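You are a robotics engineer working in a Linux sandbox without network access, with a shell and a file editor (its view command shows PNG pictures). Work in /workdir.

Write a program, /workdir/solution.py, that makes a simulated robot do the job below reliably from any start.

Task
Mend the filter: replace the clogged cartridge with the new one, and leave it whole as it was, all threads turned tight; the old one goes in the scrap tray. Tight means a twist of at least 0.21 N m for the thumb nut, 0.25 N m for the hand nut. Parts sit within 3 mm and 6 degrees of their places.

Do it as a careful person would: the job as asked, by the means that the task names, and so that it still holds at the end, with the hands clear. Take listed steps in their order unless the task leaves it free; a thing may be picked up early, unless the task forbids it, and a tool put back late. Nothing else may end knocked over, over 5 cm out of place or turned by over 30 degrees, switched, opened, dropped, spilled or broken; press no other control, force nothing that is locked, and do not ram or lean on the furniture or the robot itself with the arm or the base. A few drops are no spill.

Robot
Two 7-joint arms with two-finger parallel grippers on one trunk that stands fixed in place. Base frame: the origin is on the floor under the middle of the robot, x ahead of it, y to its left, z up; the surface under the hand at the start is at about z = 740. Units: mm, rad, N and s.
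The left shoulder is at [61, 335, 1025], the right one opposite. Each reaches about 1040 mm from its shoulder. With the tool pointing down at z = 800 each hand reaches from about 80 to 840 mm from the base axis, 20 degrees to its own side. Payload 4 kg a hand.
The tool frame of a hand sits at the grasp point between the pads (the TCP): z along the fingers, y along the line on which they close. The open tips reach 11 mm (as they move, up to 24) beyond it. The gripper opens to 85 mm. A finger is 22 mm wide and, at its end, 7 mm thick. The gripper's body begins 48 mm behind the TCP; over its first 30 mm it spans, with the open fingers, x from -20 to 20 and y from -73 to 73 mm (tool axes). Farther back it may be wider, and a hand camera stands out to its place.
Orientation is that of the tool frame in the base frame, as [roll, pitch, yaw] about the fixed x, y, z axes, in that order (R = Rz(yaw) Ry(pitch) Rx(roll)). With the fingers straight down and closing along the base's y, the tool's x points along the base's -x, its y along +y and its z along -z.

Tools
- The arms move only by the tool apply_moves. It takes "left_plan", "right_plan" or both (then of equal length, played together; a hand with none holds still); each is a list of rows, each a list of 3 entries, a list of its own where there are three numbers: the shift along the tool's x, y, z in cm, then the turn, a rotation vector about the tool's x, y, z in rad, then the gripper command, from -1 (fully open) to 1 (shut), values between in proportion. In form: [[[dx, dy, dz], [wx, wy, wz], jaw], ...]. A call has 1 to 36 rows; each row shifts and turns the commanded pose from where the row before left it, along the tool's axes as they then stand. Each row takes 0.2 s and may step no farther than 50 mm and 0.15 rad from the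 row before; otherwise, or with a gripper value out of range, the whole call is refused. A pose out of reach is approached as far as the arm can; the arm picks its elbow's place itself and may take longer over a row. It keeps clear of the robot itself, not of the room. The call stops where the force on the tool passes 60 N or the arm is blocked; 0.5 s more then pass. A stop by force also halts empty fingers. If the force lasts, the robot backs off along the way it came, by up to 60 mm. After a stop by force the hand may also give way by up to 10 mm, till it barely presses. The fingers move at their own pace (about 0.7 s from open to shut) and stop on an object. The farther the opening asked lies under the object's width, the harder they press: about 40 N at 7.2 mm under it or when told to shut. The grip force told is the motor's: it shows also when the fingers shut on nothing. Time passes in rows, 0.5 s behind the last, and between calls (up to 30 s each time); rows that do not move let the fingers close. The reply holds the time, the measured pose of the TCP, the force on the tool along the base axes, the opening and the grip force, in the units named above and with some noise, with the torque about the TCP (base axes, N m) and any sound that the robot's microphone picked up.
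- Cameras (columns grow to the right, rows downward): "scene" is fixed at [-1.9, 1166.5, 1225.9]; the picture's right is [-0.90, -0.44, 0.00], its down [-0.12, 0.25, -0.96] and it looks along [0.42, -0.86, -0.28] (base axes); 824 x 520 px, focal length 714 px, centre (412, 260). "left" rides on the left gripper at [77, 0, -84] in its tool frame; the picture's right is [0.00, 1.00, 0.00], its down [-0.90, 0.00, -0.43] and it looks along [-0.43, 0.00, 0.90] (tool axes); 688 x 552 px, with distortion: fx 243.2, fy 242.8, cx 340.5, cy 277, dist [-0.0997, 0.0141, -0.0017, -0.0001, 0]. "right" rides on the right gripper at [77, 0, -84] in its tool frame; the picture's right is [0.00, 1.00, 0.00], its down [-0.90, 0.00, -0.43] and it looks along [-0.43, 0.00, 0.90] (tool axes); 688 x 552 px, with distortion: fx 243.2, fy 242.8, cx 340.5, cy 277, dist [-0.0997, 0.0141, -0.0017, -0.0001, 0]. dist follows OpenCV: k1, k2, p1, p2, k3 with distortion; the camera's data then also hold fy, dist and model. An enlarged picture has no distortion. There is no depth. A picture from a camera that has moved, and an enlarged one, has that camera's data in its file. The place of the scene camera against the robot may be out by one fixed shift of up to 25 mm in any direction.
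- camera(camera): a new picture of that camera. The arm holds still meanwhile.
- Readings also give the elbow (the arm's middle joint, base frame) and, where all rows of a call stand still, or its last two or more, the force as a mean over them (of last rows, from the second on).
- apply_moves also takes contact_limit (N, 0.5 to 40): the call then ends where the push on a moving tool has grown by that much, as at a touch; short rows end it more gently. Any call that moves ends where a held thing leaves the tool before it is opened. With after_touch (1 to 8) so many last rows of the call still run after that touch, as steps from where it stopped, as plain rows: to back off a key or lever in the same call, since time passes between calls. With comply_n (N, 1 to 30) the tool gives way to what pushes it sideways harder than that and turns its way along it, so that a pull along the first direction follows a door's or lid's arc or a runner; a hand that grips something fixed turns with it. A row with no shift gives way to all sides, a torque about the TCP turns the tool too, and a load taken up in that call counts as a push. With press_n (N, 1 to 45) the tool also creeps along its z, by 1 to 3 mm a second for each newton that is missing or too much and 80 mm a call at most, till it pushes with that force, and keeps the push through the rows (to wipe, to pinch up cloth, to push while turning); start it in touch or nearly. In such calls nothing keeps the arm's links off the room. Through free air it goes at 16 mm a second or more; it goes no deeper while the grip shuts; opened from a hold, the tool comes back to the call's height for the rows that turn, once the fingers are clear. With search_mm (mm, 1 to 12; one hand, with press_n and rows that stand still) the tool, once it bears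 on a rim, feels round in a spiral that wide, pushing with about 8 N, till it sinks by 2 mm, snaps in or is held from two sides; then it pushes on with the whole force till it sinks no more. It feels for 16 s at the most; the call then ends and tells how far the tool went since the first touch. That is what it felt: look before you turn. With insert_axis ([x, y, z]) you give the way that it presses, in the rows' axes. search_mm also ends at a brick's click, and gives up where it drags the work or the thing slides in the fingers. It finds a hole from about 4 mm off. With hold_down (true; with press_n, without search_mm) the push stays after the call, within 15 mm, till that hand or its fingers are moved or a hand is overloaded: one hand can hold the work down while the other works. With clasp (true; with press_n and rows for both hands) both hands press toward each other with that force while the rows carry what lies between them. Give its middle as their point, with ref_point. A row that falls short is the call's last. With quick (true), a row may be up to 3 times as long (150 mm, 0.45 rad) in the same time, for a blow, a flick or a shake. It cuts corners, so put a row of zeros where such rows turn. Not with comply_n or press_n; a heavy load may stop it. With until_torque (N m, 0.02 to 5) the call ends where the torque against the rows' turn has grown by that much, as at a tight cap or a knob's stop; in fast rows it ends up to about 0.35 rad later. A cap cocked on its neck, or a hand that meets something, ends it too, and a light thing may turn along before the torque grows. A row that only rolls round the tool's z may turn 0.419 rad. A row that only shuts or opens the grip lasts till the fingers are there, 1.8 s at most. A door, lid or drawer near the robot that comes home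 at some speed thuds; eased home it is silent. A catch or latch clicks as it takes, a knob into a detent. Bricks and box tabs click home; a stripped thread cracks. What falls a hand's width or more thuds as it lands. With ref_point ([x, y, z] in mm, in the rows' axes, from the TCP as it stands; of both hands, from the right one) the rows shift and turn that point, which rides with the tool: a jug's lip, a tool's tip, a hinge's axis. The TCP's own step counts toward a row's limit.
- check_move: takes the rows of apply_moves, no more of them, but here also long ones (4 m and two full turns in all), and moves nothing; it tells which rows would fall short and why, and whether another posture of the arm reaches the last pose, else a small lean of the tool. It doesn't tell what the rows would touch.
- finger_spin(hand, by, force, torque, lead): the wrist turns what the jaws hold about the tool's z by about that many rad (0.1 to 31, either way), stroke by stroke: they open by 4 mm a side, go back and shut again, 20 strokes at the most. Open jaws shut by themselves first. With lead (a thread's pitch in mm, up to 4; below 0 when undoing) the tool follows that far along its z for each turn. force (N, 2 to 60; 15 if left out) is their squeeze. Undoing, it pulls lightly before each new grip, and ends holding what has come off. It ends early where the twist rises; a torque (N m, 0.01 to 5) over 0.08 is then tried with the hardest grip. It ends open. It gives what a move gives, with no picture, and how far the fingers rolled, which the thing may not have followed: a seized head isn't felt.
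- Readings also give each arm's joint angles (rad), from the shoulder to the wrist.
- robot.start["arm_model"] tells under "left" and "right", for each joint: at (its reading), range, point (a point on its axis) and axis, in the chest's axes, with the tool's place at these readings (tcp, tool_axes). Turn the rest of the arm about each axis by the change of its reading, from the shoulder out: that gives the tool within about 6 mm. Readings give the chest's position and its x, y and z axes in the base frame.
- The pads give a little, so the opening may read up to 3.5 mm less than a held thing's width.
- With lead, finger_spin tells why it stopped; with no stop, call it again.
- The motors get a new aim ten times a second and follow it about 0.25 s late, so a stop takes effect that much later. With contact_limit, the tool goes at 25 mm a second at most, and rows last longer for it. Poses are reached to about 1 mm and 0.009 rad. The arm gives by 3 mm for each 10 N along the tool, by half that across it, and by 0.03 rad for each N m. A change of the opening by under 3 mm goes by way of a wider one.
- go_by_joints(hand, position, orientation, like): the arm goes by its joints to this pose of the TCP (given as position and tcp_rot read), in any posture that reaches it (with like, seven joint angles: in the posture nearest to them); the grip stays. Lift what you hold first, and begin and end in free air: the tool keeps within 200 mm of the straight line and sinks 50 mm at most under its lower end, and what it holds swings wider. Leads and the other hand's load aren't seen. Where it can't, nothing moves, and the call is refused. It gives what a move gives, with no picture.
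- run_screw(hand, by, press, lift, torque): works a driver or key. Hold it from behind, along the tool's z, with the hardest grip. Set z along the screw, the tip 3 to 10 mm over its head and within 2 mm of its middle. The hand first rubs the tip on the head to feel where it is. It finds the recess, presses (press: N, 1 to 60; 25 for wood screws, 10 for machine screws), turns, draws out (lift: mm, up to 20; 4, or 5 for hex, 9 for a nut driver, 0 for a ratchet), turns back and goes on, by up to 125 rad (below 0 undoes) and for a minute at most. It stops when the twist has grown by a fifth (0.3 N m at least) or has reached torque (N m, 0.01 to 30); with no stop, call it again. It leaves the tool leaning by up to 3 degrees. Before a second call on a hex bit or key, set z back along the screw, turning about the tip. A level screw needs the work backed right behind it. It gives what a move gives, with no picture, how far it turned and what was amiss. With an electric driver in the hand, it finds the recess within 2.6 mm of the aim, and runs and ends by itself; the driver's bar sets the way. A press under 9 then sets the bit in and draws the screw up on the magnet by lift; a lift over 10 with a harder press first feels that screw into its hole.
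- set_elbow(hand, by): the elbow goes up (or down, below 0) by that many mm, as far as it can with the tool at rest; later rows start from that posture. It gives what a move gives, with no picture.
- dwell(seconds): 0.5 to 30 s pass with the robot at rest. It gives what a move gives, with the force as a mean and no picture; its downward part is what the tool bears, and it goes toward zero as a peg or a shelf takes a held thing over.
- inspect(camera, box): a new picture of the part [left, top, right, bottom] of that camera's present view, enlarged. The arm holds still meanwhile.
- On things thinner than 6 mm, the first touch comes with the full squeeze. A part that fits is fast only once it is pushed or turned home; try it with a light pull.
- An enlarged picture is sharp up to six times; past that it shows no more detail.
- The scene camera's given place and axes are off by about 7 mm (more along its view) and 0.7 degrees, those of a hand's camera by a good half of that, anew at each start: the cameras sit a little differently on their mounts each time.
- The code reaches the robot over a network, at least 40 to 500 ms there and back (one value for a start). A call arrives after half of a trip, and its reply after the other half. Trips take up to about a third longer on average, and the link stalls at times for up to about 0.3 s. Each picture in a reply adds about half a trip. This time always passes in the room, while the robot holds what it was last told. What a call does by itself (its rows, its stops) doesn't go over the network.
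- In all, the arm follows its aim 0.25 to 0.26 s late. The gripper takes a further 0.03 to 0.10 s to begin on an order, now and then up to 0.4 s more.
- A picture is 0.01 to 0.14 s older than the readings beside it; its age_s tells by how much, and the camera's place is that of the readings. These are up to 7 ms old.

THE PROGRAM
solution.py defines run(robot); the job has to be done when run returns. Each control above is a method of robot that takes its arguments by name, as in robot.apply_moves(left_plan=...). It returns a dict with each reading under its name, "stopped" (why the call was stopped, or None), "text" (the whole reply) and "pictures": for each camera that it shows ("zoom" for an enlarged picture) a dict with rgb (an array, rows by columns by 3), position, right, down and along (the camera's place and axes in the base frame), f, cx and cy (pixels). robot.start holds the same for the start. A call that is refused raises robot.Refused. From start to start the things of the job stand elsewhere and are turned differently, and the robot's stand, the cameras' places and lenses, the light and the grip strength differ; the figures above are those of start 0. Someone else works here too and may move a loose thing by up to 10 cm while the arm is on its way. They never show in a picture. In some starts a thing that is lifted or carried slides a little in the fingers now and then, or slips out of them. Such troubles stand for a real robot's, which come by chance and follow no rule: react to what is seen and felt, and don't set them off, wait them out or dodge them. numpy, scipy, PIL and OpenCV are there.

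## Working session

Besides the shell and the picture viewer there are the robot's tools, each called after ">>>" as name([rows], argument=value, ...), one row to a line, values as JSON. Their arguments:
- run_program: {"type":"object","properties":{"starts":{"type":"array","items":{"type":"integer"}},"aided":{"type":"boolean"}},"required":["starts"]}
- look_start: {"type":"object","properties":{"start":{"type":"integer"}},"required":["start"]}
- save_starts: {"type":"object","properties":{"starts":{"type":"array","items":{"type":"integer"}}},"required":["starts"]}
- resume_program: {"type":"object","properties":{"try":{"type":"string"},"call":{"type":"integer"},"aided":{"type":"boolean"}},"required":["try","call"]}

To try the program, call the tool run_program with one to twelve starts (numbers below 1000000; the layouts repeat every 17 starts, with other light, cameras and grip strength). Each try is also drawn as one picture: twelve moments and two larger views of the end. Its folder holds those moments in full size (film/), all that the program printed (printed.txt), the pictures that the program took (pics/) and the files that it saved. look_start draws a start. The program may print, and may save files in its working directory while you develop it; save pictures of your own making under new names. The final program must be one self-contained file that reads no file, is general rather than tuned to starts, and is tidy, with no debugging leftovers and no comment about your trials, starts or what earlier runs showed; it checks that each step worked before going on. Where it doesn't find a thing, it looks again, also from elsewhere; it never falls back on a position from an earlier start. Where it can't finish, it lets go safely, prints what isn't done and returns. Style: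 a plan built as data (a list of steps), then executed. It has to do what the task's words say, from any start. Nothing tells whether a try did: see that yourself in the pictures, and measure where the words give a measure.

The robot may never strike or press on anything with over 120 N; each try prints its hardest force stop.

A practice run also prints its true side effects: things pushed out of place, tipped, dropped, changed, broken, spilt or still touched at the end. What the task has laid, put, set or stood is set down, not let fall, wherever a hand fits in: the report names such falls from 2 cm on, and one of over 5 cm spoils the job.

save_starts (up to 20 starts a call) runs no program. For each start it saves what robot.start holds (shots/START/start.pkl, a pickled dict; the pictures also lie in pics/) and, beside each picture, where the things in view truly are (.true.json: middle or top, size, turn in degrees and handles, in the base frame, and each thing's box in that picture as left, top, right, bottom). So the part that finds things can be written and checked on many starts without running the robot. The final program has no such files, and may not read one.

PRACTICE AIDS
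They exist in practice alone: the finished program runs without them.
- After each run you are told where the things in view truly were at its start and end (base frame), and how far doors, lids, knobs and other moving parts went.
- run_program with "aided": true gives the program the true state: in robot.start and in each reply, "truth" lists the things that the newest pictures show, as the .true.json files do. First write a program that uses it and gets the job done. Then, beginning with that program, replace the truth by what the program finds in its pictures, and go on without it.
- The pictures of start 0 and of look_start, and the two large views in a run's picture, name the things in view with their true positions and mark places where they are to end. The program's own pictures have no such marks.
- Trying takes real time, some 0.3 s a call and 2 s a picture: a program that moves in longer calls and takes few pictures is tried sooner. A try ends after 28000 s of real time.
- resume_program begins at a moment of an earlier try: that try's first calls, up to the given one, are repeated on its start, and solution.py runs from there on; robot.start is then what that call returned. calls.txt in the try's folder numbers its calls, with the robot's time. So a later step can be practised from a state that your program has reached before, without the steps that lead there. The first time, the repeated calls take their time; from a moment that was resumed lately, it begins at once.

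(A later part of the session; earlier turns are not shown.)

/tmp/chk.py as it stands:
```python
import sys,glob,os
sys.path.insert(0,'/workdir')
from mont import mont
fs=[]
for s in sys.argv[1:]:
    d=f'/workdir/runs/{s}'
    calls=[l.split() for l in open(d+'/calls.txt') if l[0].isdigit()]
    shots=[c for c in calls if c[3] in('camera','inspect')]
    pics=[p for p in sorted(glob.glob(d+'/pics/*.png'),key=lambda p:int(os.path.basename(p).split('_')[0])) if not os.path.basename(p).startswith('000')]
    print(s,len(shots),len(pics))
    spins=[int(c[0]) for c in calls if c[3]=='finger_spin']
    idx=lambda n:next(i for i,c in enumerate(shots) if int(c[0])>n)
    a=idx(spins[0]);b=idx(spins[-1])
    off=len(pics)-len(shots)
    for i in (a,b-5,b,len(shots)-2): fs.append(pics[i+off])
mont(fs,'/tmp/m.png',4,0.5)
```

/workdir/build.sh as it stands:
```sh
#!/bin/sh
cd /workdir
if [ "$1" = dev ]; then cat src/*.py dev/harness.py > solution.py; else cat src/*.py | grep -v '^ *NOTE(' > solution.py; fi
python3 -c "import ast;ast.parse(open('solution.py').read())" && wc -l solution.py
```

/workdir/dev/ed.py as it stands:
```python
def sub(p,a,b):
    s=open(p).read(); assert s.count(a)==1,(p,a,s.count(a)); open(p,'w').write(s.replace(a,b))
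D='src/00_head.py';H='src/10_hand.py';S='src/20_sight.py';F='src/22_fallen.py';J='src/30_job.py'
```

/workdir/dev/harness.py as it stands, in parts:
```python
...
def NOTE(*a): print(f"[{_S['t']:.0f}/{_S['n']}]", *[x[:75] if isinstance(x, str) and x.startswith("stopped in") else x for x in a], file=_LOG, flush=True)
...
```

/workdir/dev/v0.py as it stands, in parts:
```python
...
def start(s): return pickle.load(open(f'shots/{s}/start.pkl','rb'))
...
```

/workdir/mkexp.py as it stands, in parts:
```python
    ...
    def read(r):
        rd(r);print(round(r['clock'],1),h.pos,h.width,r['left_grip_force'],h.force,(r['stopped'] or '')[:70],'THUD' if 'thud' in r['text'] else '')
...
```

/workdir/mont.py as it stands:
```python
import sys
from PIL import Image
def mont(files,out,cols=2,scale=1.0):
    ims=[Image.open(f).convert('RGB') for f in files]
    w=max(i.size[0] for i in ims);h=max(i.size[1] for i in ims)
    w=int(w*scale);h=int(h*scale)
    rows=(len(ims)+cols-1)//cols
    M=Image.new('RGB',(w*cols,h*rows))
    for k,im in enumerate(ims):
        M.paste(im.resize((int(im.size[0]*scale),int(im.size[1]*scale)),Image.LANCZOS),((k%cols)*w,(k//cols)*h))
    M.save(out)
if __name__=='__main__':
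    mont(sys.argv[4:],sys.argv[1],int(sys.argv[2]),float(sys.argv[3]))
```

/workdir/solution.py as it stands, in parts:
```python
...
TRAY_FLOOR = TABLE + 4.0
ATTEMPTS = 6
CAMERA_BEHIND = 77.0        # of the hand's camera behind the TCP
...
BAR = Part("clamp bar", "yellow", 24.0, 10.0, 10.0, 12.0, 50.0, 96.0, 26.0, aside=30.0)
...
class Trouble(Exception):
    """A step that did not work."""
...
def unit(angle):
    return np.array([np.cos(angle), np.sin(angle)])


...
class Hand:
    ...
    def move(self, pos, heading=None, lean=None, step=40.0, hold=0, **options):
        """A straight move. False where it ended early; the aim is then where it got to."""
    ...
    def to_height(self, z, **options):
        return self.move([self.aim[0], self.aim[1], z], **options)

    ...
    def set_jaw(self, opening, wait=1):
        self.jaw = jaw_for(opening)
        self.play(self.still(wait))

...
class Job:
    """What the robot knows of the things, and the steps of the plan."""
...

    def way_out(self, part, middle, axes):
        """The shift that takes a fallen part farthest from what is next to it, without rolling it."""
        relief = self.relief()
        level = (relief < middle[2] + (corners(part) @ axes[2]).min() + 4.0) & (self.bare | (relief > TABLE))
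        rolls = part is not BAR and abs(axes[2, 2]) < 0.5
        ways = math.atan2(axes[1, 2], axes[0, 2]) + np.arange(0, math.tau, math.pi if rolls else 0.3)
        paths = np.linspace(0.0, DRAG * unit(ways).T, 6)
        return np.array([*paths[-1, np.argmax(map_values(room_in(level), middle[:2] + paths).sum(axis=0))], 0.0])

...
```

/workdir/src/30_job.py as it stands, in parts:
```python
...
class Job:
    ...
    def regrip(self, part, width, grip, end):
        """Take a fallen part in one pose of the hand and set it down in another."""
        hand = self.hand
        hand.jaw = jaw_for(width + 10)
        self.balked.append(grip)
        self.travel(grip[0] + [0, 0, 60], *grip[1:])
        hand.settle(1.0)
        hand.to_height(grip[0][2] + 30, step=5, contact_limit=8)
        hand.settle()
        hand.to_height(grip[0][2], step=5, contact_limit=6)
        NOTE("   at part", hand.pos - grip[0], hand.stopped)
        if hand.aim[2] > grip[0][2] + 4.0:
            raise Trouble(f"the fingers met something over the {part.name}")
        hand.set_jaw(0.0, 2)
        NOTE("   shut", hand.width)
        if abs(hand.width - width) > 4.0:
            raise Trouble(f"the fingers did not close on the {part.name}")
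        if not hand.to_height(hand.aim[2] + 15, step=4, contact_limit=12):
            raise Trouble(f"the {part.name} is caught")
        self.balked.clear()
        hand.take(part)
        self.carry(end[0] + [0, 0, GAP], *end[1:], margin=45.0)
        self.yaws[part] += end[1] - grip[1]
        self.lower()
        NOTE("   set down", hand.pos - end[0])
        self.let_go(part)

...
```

View /tmp/m.png

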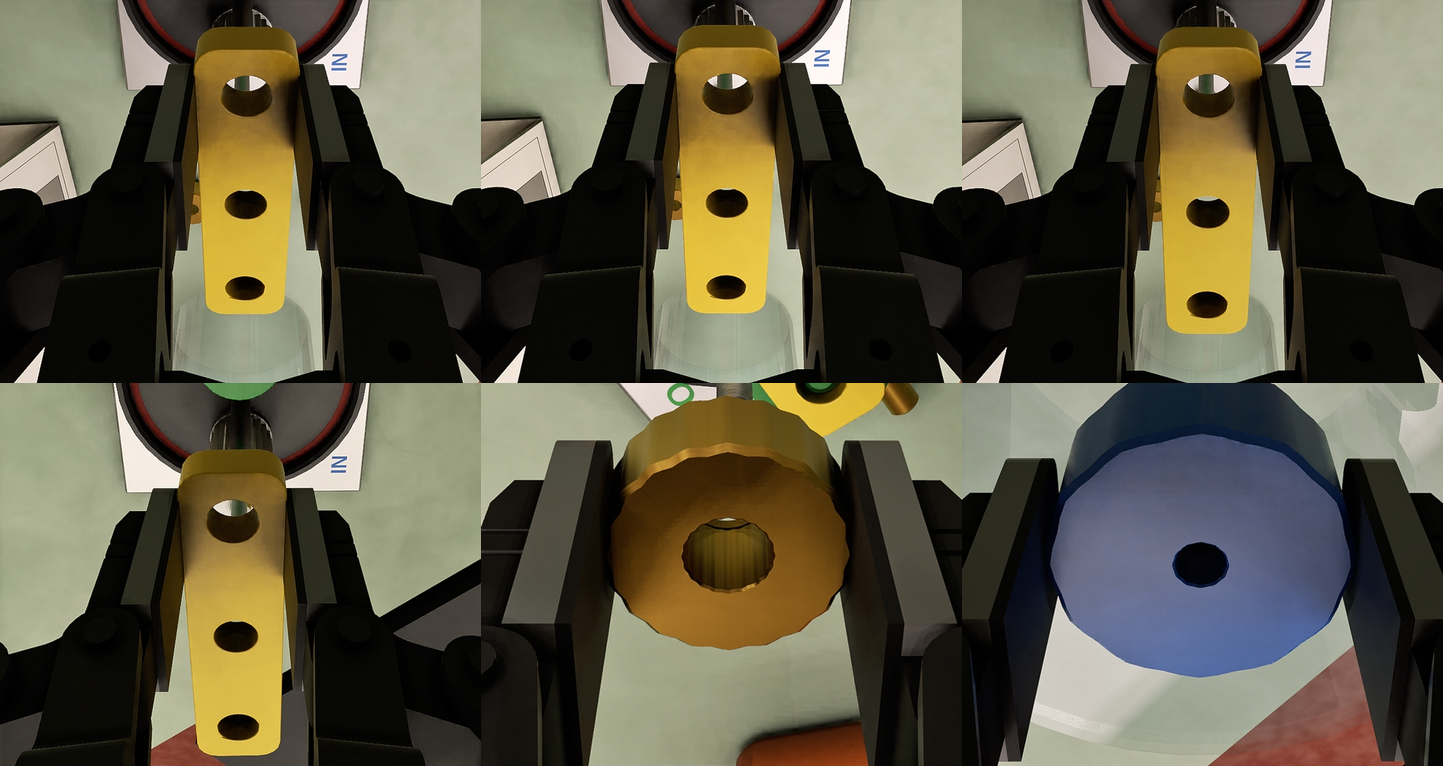

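```bash
cd /workdir && grep -n -i -A60 "DROP clamp bar" runs/030_start325/log.txt | grep -v " poses \| see " | cut -c1-200 | head -60; echo ======; grep -n -i -A70 "DROP clamp bar" runs/030_start329/log.txt | grep -v " poses \| see " | cut -c1-200 | head -60
```

```text
98:[696/359] DROP clamp bar row 4 of 8 foot 188 from axis 300
99-[698/360]    heard: thud
100-[700/361] TROUBLE the clamp bar slipped out of the fingers
101-[700/361] STEP take_off clamp bar
102-[712/367]    T clamp bar [543.0, 248.0, 753.0] yaw 125.0 tilt 126
103-[712/367] caps 285.0 -0.6725016 0.1273617 [ 1.5 -1.5]
107-[736/388]    fitted clamp bar [540. 246. 750.] 740.0 0.65 [543.13 247.65 745.  ] [0. 0. 1.]
109-[747/397]    fitted clamp bar [579. 255. 765.] 740.0 0.77 [543.64 246.68 745.  ] [0. 0. 1.]
110-[747/397] TRACKED clamp bar [543.64 246.68 745.  ] up [0. 0. 1.] err [ 0.64 -1.32 -8.  ] tilt 126 from axis 204
111-[747/397]    found clamp bar [543.64 246.68 745.  ] [0. 0. 1.]
112-[754/400]    regrip 24.0 [563.1 218.8 764. ] [124.92   0.  ] [539.05 626.66 764.  ] [211.29   0.  ] [0. 0. 1.]
113-[768/408]    at part [0.  0.5 0.1] None
114-[769/409]    shut 10.0
115-[769/409] TROUBLE the fingers did not close on the clamp bar
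116-[769/409] STEP take_off clamp bar
117-[779/415]    T clamp bar [542.0, 248.0, 752.0] yaw 125.0 tilt 90
118-[779/415] caps 285.0 -0.6880551 0.12759922 [ 1.5 -1.5]
122-[803/436]    fitted clamp bar [540. 246. 750.] 740.0 0.49 [548.79 251.59 745.  ] [0. 0. 1.]
124-[815/445]    fitted clamp bar [582. 252. 765.] 740.0 0.45 [587.59 245.22 745.  ] [0. 0. 1.]
126-[826/454]    fitted clamp bar [549. 207. 750.] 740.0 0.48 [538.86 243.91 745.  ] [0. 0. 1.]
128-[838/463]    fitted clamp bar [609. 222. 750.] 740.0 0.45 [587.46 245.12 745.  ] [0. 0. 1.]
130-[849/472]    fitted clamp bar [624. -15. 765.] 764.0 0.27 [621.95   1.07 769.  ] [0. 0. 1.]
132-[876/491]    fitted clamp bar [618.  15. 800.] 843.0 0.24 [613.61  15.96 848.  ] [0. 0. 1.]
134-[888/500]    fitted clamp bar [609.  57. 845.] 836.0 0.26 [603.91  56.53 841.  ] [0. 0. 1.]
136-[902/509]    fitted clamp bar [552. 285. 750.] 740.0 0.46 [548.11 252.19 751.76] [-0.11 -0.09  0.99]
138-[914/518]    fitted clamp bar [651. 264. 750.] 740.0 0.39 [654.58 256.98 745.  ] [0. 0. 1.]
140-[925/527]    fitted clamp bar [636. -21. 750.] 746.0 0.27 [622.35   3.99 751.  ] [0. 0. 1.]
142-[954/546]    fitted clamp bar [609.  51. 825.] 836.0 0.26 [606.38  51.1  841.  ] [0. 0. 1.]
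144-[967/555]    fitted clamp bar [507. 264. 750.] 740.0 0.47 [539.28 242.89 745.  ] [0. 0. 1.]
146-[980/564]    fitted clamp bar [591. 111. 825.] 766.0 0.21 [612.35 108.52 771.  ] [0. 0. 1.]
148-[992/573]    fitted clamp bar [630. 285. 750.] 740.0 0.22 [645.66 273.59 745.  ] [0. 0. 1.]
150-[1004/582]    fitted clamp bar [756. 723. 750.] 740.0 0.22 [752.46 737.88 745.  ] [0. 0. 1.]
151-[1004/582] TRACKED clamp bar [548.79 251.59 745.  ] up [0. 0. 1.] err [ 6.79  3.59 -7.  ] tilt 90 from axis 205
152-[1004/582]    found clamp bar [548.79 251.59 745.  ] [0. 0. 1.]
153-[1009/585]    regrip 24.0 [529.29 279.44 764.  ] [305.   0.] [539.05 626.66 764.  ] [211.29   0.  ] [0. 0. 1.]
154-[1026/595]    at part [0.21 0.46 1.1 ] None
155-[1027/596]    shut 10.0
156-[1027/596] TROUBLE the fingers did not close on the clamp bar
157-[1027/596] STEP take_off clamp bar
158-[1041/602]    T clamp bar [549.0, 252.0, 752.0] yaw 125.0 tilt 90
======
168:[1079/577] DROP clamp bar row 1 of 2 foot 62 from axis 219
169-[1082/579] TROUBLE the clamp bar slipped out of the fingers
170-[1082/579] STEP take_off clamp bar
171-[1095/585]    T clamp bar [390.0, 368.0, 745.0] yaw -42.0 tilt 180
172-[1095/585] caps 315.0 -0.7136774 0.15315117 [ 1.5 -1.5]
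176-[1118/606]    fitted clamp bar [384. 360. 750.] 740.0 1.08 [391.85 368.26 745.  ] [0. 0. 1.]
177-[1118/606] TRACKED clamp bar [391.85 368.26 745.  ] up [0. 0. 1.] err [1.85 0.26 0.  ] tilt 180 from axis 239
178-[1118/606]    found clamp bar [391.85 368.26 745.  ] [0. 0. 1.]
179-[1123/609]    regrip 24.0 [391.85 368.26 764.  ] [317.41   0.  ] [363. 495. 764.] [209.41   0.  ] [0. 0. 1.]
180-[1143/623]    at part [ 1.35  0.04 61.3 ] stopped in row 2 (left hand): the force on the tool changed by as much as w
181-[1143/623] TROUBLE the fingers met something over the clamp bar
182-[1143/623] STEP take_off clamp bar
183-[1159/629]    T filter cover [489.0, 387.0, 803.0] yaw -56.0 tilt 0
184-[1159/629] caps 315.0 -0.7133993 0.15553057 [ 1.5 -1.5]
188-[1182/650]    fitted clamp bar [393. 369. 750.] 740.0 1.08 [391.85 368.29 745.  ] [0. 0. 1.]
189-[1182/650] TRACKED clamp bar [391.85 368.29 745.  ] up [0. 0. 1.] err [1.85 0.29 0.  ] tilt 180 from axis 239
190-[1182/650]    found clamp bar [391.85 368.29 745.  ] [0. 0. 1.]
191-[1187/653]    regrip 24.0 [391.85 368.29 764.  ] [137.36   0.  ] [363. 495. 764.] [209.41   0.  ] [0. 0. 1.]
192-[1203/664]    at part [ 0.55  0.61 61.4 ] stopped in row 2 (left hand): the force on the tool changed by as much as w
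193-[1203/664] TROUBLE the fingers met something over the clamp bar
194-[1203/664] STEP take_off clamp bar
195-[1212/670]    T filter cover [490.0, 389.0, 803.0] yaw -56.0 tilt 0
196-[1212/670] caps 315.0 -0.7182264 0.15472272 [ 1.5 -1.5]
200-[1239/691]    fitted clamp bar [393. 369. 750.] 740.0 1.08 [391.89 368.38 745.  ] [0. 0. 1.]
201-[1239/691] TRACKED clamp bar [391.89 368.38 745.  ] up [0. 0. 1.] err [1.89 0.38 0.  ] tilt 180 from axis 239
202-[1239/691]    found clamp bar [391.89 368.38 745.  ] [0. 0. 1.]
203-[1244/694]    regrip 24.0 [408.3  353.26 764.54] [137.34  -5.  ] [382.44 505.96 764.54] [209.41  -5.  ] [-0. -0.  1.]
204-[1250/696]    stopped: stopped in row 8 (left hand): the force on the tool passed its limit at 60 
205-[1250/696] TROUBLE the hand did not get to [408. 353. 825.]: stopped in row 8 (left hand): the force on the tool passed its limit at 60 N (the readings are from after the stop); the commanded pose
206-[1250/696] STEP take_off clamp bar
207-[1260/702]    T filter cover [498.0, 393.0, 803.0] yaw -57.0 tilt 0
208-[1260/702] caps 310.0 -0.71913624 0.15980946 [ 4.5 -1.5]
212-[1287/723]    fitted clamp bar [393. 369. 750.] 740.0 1.07 [391.9  368.14 745.  ] [0. 0. 1.]
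213-[1287/723] TRACKED clamp bar [391.9  368.14 745.  ] up [0. 0. 1.] err [1.9  0.14 0.  ] tilt 180 from axis 239
214-[1287/723]    found clamp bar [391.9  368.14 745.  ] [0. 0. 1.]
215-[1292/726]    regrip 24.0 [408.32 353.03 764.54] [317.37   5.  ] [343.56 484.04 764.54] [209.41   5.  ] [0. 0. 1.]
216-[1313/740]    at part [ 0.38  1.47 61.26] stopped in row 2 (left hand): the force on the tool changed by as much as w
217-[1313/740] TROUBLE the fingers met something over the clamp bar
218-[1313/740] STEP take_off clamp bar
219-[1326/746]    T filter cover [505.0, 395.0, 803.0] yaw -58.0 tilt 0
220-[1326/746] caps 310.0 -0.7158507 0.15867692 [ 1.5 -1.5]
224-[1351/767]    fitted clamp bar [393. 366. 750.] 740.0 1.08 [391.84 368.22 745.  ] [0. 0. 1.]
225-[1351/767] TRACKED clamp bar [391.84 368.22 745.  ] up [0. 0. 1.] err [1.84 0.22 0.  ] tilt 180 from axis 239
226-[1351/767]    found clamp bar [391.84 368.22 745.  ] [0. 0. 1.]
227-[1356/770]    regrip 24.0 [384.48 374.99 764.  ] [137.36   0.  ] [354.29 490.09 764.  ] [209.41   0.  ] [0. 0. 1.]
228-[1372/779]    at part [-0.18 -0.89 -0.7 ] None
229-[1373/780]    shut 24.1
230-[1375/781] carry clamp bar [(129.0, 2), (104.0, 30), (20.0, 18)]
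231-[1386/789] lower clamp bar 744.1 [-0.6  0.   0.3] stopped in row 5 (left hand): the force on the tool changed by as much as w
232-[1386/789]    set down [0.61 0.11 6.1 ]
233-[1396/797]    T clamp bar [361.0, 494.0, 745.0] yaw 29.0 tilt 180
235-[1416/812]    fitted clamp bar [363. 495. 750.] 740.0 1.07 [363.25 493.83 745.  ] [0. 0. 1.]
236-[1416/812] TRACKED clamp bar [363.25 493.83 745.  ] up [0. 0. 1.] err [ 2.25 -0.17  0.  ] tilt 180 from axis 368
237-[1416/812]    found clamp bar [363.25 493.83 745.  ] [0. 0. 1.]
238-[1416/812] RECOVERED clamp bar (array([361., 494., 745.]), 180) in 93
--
313:[1746/1058] DROP clamp bar row 3 of 4 foot 20 from axis 254
314-[1750/1060] TROUBLE the clamp bar slipped out of the fingers
315-[1750/1060] STEP put_on clamp bar
316-[1760/1066]    T clamp bar [367.0, 400.0, 745.0] yaw 7.0 tilt 180
```

```bash
cd /workdir && cat > /tmp/e.py <<'EOF'
exec(open('dev/ed.py').read())
sub(J,'''        NOTE("   shut", hand.width)
        if abs(hand.width - width) > 4.0:
''','''        NOTE("   shut", hand.width)
        if part is BAR and abs(hand.width - part.height) < 2.0:
            self.lay_flat(part)
            raise Trouble(f"the {part.name} stood on its edge")
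        if abs(hand.width - width) > 4.0:
''')
sub(J,'''    def way_out(self''','''    def lay_flat(self, part):
        """Open the fingers round a part that stands on its edge, and tip it over with one of them."""
        hand = self.hand
        hand.set_jaw(part.width + 10)
        hand.to_height(hand.aim[2] + 0.6 * part.width)
        hand.move(hand.aim + [*(part.width * unit(hand.heading + math.pi / 2)), 0.0], step=4, contact_limit=8)

    def way_out(self''')
sub(D,'ATTEMPTS = 6','ATTEMPTS = 8')
EOF
python3 /tmp/e.py && ./build.sh && python3 dev/lint.py; awk 'length>120' solution.py; cp solution.py /tmp/solution_u4.py
sed -n 400,412p runs/030_start325/calls.txt; head -3 runs/030_start325/calls.txt; ls shots/2; cat mkexp.py | head -30
cat >> solution.py <<'EOF'


def run(robot):
    import pickle
    now = dict(robot.start)
    base = pickle.load(open("/workdir/shots/2/start.pkl", "rb"))
    robot.start = {**base, **{k: v for k, v in now.items() if k != "pictures"}}
    job = Job(robot)
    hand = job.hand
    hand.jaw = 1.0
    print("before", hand.pos, hand.width, math.degrees(hand.heading))
    job.lay_flat(BAR)
    print("after", hand.pos, hand.width, hand.stopped, hand.force)
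    hand.set_jaw(hand.width + 14)
    hand.to_height(hand.aim[2] + 150)
    reply = robot.camera(camera="left")
    print([t for t in reply.get("truth", []) if "bar" in str(t.get("name"))])
EOF
```

```text
1709 solution.py
unused top ['run']
unread attrs set()
400 753.8 s camera
401 757.4 s apply_moves
402 759.6 s apply_moves
403 760.7 s apply_moves
404 762.6 s apply_moves
405 763.7 s apply_moves
406 764.7 s apply_moves
407 765.8 s apply_moves
408 767.7 s apply_moves
409 769.2 s apply_moves
410 770.3 s apply_moves
411 772.6 s apply_moves
412 775.0 s go_by_joints
1 3.5 s go_by_joints
2 4.6 s apply_moves
3 12.9 s go_by_joints
pics
start.pkl
import sys,pickle
d=pickle.load(open('shots/2/start.pkl','rb'))
src=open('src/00_head.py').read()+open('src/10_hand.py').read()
src+=f"\nMODEL={d['arm_model']!r}\nCHEST={d['chest position']!r}\n"
src+='''
np.set_printoptions(suppress=True,linewidth=200,precision=1)
def mk(robot,heading=None):
    r=robot.dwell(seconds=0.5);r['arm_model']=MODEL;r['chest position']=CHEST;robot.start=r
    h=Hand(robot,'left');h.heading=h.within_range(h.pos,h.heading)
    rd=h.read
    def read(r):
        rd(r);print(round(r['clock'],1),h.pos,h.width,r['left_grip_force'],h.force,(r['stopped'] or '')[:70],'THUD' if 'thud' in r['text'] else '')
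    h.read=read
    return h
def truth(robot,name,cam='scene'):
    r=robot.camera(camera=cam);print([(t['centre'],t['tilt']) for t in r['truth'] if t['name']==name])
'''
open('solution.py','w').write(src+sys.stdin.read())
```

>>> resume_program(try="030_start325", call=409, aided=true)

```text
start 325: the program ran to its end; ended at 776 s after 6 calls; force stops 0; side effects: none; picture: runs/032_start325/film.png
truly, at the start (base frame, mm): filter head middle [609.0, 55.0, 827.0], turned -82.0 degrees; new cartridge middle [426.0, 284.0, 778.0], turned 105.0 degrees; carbon cartridge middle [614.0, 20.0, 804.0], turned -82.0 degrees; clamp bar middle [609.0, 55.0, 841.0], turned -82.0 degrees; filter cover middle [609.0, 55.0, 829.0], turned -82.0 degrees; sealing washer middle [609.0, 55.0, 898.0], turned -82.0 degrees; thumb nut middle [609.0, 55.0, 854.0], turned -82.0 degrees; hand nut middle [609.0, 55.0, 913.0], turned -82.0 degrees; clogged cartridge middle [604.0, 91.0, 804.0], turned -82.0 degrees; scrap top [533.0, -257.0, 744.0], turned -104.0 degrees; scrap tray middle [533.0, -257.0, 757.0], turned -104.0 degrees
truly, at the end (base frame, mm): filter head middle [609.0, 55.0, 827.0], turned -82.0 degrees; new cartridge middle [426.0, 284.0, 778.0], turned 105.0 degrees; carbon cartridge middle [614.0, 20.0, 804.0], turned -82.0 degrees; clamp bar middle [537.0, 245.0, 752.0], turned 113.0 degrees; filter cover middle [563.0, 402.0, 803.0], turned -81.0 degrees; sealing washer middle [465.0, -73.0, 745.0], turned -83.0 degrees; thumb nut middle [620.0, 250.0, 748.0], turned -10.0 degrees; hand nut middle [518.0, 229.0, 750.0], turned 89.0 degrees; clogged cartridge middle [605.0, 91.0, 804.0], turned -82.0 degrees; scrap top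 [533.0, -257.0, 744.0], turned -104.0 degrees; filter leaflet middle [775.0, 415.0, 873.0], turned -79.0 degrees
before [563.2 219.6 764.2] 10.1 125.11036946965955
after [543.1 205.2 778.3] 34.4 None [ 0.  -0.2  0.4]
[{'name': 'clamp bar', 'centre': [537.0, 245.0, 752.0], 'size': [98.0, 24.0, 10.0], 'yaw': 113.0, 'tilt': 90, 'foot_top_z': [740.0, 764.0]}]
```

```bash
cd /workdir && cp solution.py /tmp/stub_test.py && cp /tmp/solution_u3.py solution.py && cmp solution.py runs/031_start400/solution.py && echo "solution.py = validated version"
```

```text
solution.py = validated version
```

```bash
cd /workdir && cp /tmp/src_u3/*.py src/ && ./build.sh && cmp solution.py runs/031_start400/solution.py && echo same && grep -nE "open\(|pickle|truth|NOTE|imwrite|np\.load" solution.py
```

```text
1699 solution.py
same
```

>>> run_program(starts=[412,413,414,415,416], aided=false)

```text
start 412: the program ran to its end; ended at 1532 s after 885 calls; force stops 0; side effects: none; picture: runs/033_start412/film.png
truly, at the start (base frame, mm): filter head middle [355.0, 171.0, 827.0], turned -55.0 degrees; new cartridge middle [232.0, 365.0, 778.0], turned 11.0 degrees; carbon cartridge middle [375.0, 142.0, 804.0], turned -55.0 degrees; clamp bar middle [355.0, 171.0, 841.0], turned -55.0 degrees; filter cover middle [355.0, 171.0, 829.0], turned -55.0 degrees; sealing washer middle [355.0, 171.0, 898.0], turned -55.0 degrees; thumb nut middle [355.0, 171.0, 854.0], turned -55.0 degrees; hand nut middle [355.0, 171.0, 913.0], turned -55.0 degrees; clogged cartridge middle [334.0, 201.0, 804.0], turned -55.0 degrees; scrap top [395.0, -134.0, 744.0], turned -100.0 degrees; scrap tray middle [395.0, -134.0, 757.0], turned -100.0 degrees; filter leaflet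 middle [683.0, 290.0, 873.0], turned -78.0 degrees
truly, at the end (base frame, mm): filter head middle [355.0, 171.0, 827.0], turned -55.0 degrees; new cartridge middle [334.0, 201.0, 804.0], turned 31.0 degrees; carbon cartridge middle [375.0, 141.0, 804.0], turned -55.0 degrees; clamp bar middle [355.0, 171.0, 841.0], turned -55.0 degrees; filter cover middle [355.0, 171.0, 829.0], turned 10.0 degrees; hand nut middle [355.0, 171.0, 913.0], turned 24.0 degrees; clogged cartridge middle [398.0, -134.0, 782.0], turned -55.0 degrees; scrap top [395.0, -134.0, 744.0], turned -100.0 degrees
take_off: the filter cover slipped out of the fingers
put_on: the filter cover slipped out of the fingers

start 413: the program ran to its end; ended at 1622 s after 695 calls; force stops 0; side effects: none; picture: runs/033_start413/film.png
truly, at the start (base frame, mm): filter head middle [587.0, 100.0, 827.0], turned -113.0 degrees; new cartridge middle [538.0, 294.0, 778.0], turned 116.0 degrees; carbon cartridge middle [572.0, 67.0, 804.0], turned -113.0 degrees; clamp bar middle [587.0, 100.0, 841.0], turned -113.0 degrees; filter cover middle [587.0, 100.0, 829.0], turned -113.0 degrees; sealing washer middle [587.0, 100.0, 898.0], turned -113.0 degrees; thumb nut middle [587.0, 100.0, 854.0], turned -113.0 degrees; hand nut middle [587.0, 100.0, 913.0], turned -113.0 degrees; clogged cartridge middle [601.0, 133.0, 804.0], turned -113.0 degrees; scrap top [538.0, -248.0, 744.0], turned -55.0 degrees; scrap tray middle [538.0, -248.0, 757.0], turned -55.0 degrees
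truly, at the end (base frame, mm): filter head middle [586.0, 99.0, 827.0], turned -114.0 degrees; new cartridge middle [601.0, 132.0, 804.0], turned 122.0 degrees; carbon cartridge middle [572.0, 66.0, 804.0], turned -112.0 degrees; clamp bar middle [586.0, 99.0, 841.0], turned -114.0 degrees; filter cover middle [586.0, 98.0, 829.0], turned -114.0 degrees; sealing washer middle [587.0, 99.0, 898.0], turned -113.0 degrees; thumb nut middle [586.0, 99.0, 854.0], turned 5.0 degrees; hand nut middle [586.0, 99.0, 913.0], turned -113.0 degrees; clogged cartridge middle [515.0, -224.0, 782.0], turned -51.0 degrees; scrap top [538.0, -248.0, 744.0], turned -55.0 degrees
unscrew: the thumb nut slipped out of the fingers

start 414: the program ran to its end; ended at 1380 s after 662 calls; force stops 0; side effects: none; picture: runs/033_start414/film.png
truly, at the start (base frame, mm): filter head middle [406.0, 129.0, 827.0], turned -52.0 degrees; new cartridge middle [298.0, 337.0, 778.0], turned -105.0 degrees; carbon cartridge middle [428.0, 101.0, 804.0], turned -52.0 degrees; clamp bar middle [406.0, 129.0, 841.0], turned -52.0 degrees; filter cover middle [406.0, 129.0, 829.0], turned -52.0 degrees; sealing washer middle [406.0, 129.0, 898.0], turned -52.0 degrees; thumb nut middle [406.0, 129.0, 854.0], turned -52.0 degrees; hand nut middle [406.0, 129.0, 913.0], turned -52.0 degrees; clogged cartridge middle [383.0, 157.0, 804.0], turned -52.0 degrees; scrap top [374.0, -139.0, 744.0], turned -75.0 degrees; scrap tray middle [374.0, -139.0, 757.0], turned -75.0 degrees; filter leaflet middle [728.0, 445.0, 873.0], turned -92.0 degrees
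truly, at the end (base frame, mm): filter head middle [406.0, 130.0, 827.0], turned -51.0 degrees; new cartridge middle [383.0, 158.0, 804.0], turned -43.0 degrees; carbon cartridge middle [428.0, 102.0, 804.0], turned -51.0 degrees; clamp bar middle [405.0, 130.0, 841.0], turned -52.0 degrees; filter cover middle [406.0, 129.0, 829.0], turned -51.0 degrees; sealing washer middle [406.0, 130.0, 898.0], turned -52.0 degrees; thumb nut middle [406.0, 130.0, 854.0], turned 57.0 degrees; hand nut middle [406.0, 130.0, 913.0], turned 62.0 degrees; clogged cartridge middle [376.0, -140.0, 782.0], turned -52.0 degrees; scrap top [374.0, -139.0, 744.0], turned -75.0 degrees

start 415: the program ran to its end; ended at 1320 s after 679 calls; force stops 0; side effects: none; picture: runs/033_start415/film.png
truly, at the start (base frame, mm): filter head middle [489.0, 239.0, 827.0], turned -87.0 degrees; new cartridge middle [275.0, 337.0, 778.0], turned -170.0 degrees; carbon cartridge middle [490.0, 203.0, 804.0], turned -87.0 degrees; clamp bar middle [489.0, 239.0, 841.0], turned -87.0 degrees; filter cover middle [489.0, 239.0, 829.0], turned -87.0 degrees; sealing washer middle [489.0, 239.0, 898.0], turned -87.0 degrees; thumb nut middle [489.0, 239.0, 854.0], turned -87.0 degrees; hand nut middle [489.0, 239.0, 913.0], turned -87.0 degrees; clogged cartridge middle [487.0, 275.0, 804.0], turned -87.0 degrees; scrap top [385.0, -52.0, 744.0], turned -100.0 degrees; scrap tray middle [385.0, -52.0, 757.0], turned -100.0 degrees; filter leaflet middle [628.0, 614.0, 873.0], turned -77.0 degrees
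truly, at the end (base frame, mm): filter head middle [489.0, 239.0, 827.0], turned -87.0 degrees; new cartridge middle [487.0, 275.0, 804.0], turned 158.0 degrees; carbon cartridge middle [490.0, 203.0, 804.0], turned -87.0 degrees; clamp bar middle [488.0, 240.0, 841.0], turned -87.0 degrees; filter cover middle [489.0, 240.0, 829.0], turned -87.0 degrees; sealing washer middle [489.0, 239.0, 898.0], turned -84.0 degrees; thumb nut middle [489.0, 239.0, 854.0], turned 15.0 degrees; hand nut middle [489.0, 239.0, 913.0], turned -48.0 degrees; clogged cartridge middle [386.0, -54.0, 782.0], turned -87.0 degrees; scrap top [385.0, -52.0, 744.0], turned -100.0 degrees; filter leaflet middle [628.0, 614.0, 873.0], turned -77.0 degrees

start 416: the program ran to its end; ended at 1330 s after 719 calls; force stops 0; side effects: none; picture: runs/033_start416/film.png
truly, at the start (base frame, mm): filter head middle [522.0, 125.0, 827.0], turned -131.0 degrees; new cartridge middle [476.0, 337.0, 778.0], turned 99.0 degrees; carbon cartridge middle [498.0, 98.0, 804.0], turned -131.0 degrees; clamp bar middle [522.0, 125.0, 841.0], turned -131.0 degrees; filter cover middle [522.0, 125.0, 829.0], turned -131.0 degrees; sealing washer middle [522.0, 125.0, 898.0], turned -131.0 degrees; thumb nut middle [522.0, 125.0, 854.0], turned -131.0 degrees; hand nut middle [522.0, 125.0, 913.0], turned -131.0 degrees; clogged cartridge middle [546.0, 152.0, 804.0], turned -131.0 degrees; scrap top [578.0, -160.0, 744.0], turned -117.0 degrees; scrap tray middle [578.0, -160.0, 757.0], turned -117.0 degrees
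truly, at the end (base frame, mm): filter head middle [522.0, 125.0, 827.0], turned -131.0 degrees; new cartridge middle [546.0, 152.0, 804.0], turned 47.0 degrees; carbon cartridge middle [499.0, 97.0, 804.0], turned -131.0 degrees; clamp bar middle [522.0, 125.0, 841.0], turned -130.0 degrees; filter cover middle [522.0, 124.0, 829.0], turned -131.0 degrees; sealing washer middle [522.0, 125.0, 898.0], turned -131.0 degrees; thumb nut middle [522.0, 125.0, 854.0], turned -28.0 degrees; hand nut middle [522.0, 125.0, 913.0], turned -37.0 degrees; clogged cartridge middle [566.0, -150.0, 782.0], turned -136.0 degrees; scrap top [578.0, -160.0, 744.0], turned -117.0 degrees
put_on: the fingers did not close on the clamp bar
put_on: the clamp bar has slid in the fingers
```

```bash
cd /workdir && cmp solution.py runs/033_start412/solution.py && echo "solution.py unchanged" && python3 /tmp/chk.py 033_start412
```

```text
solution.py unchanged
033_start412 146 146
```

View /tmp/m.png

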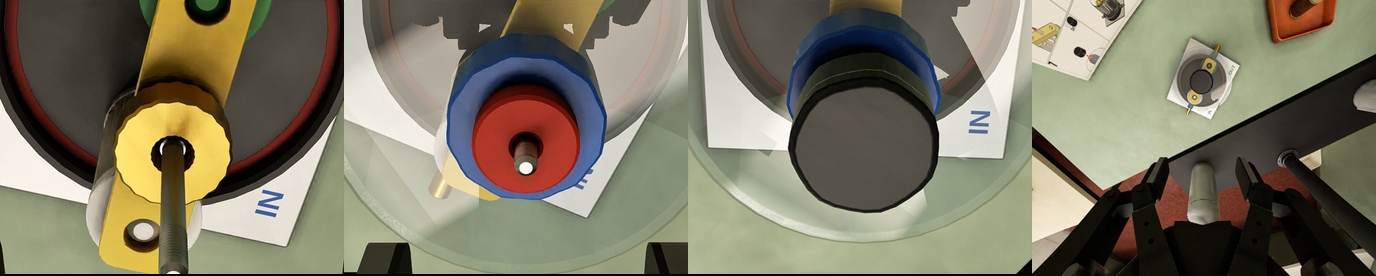

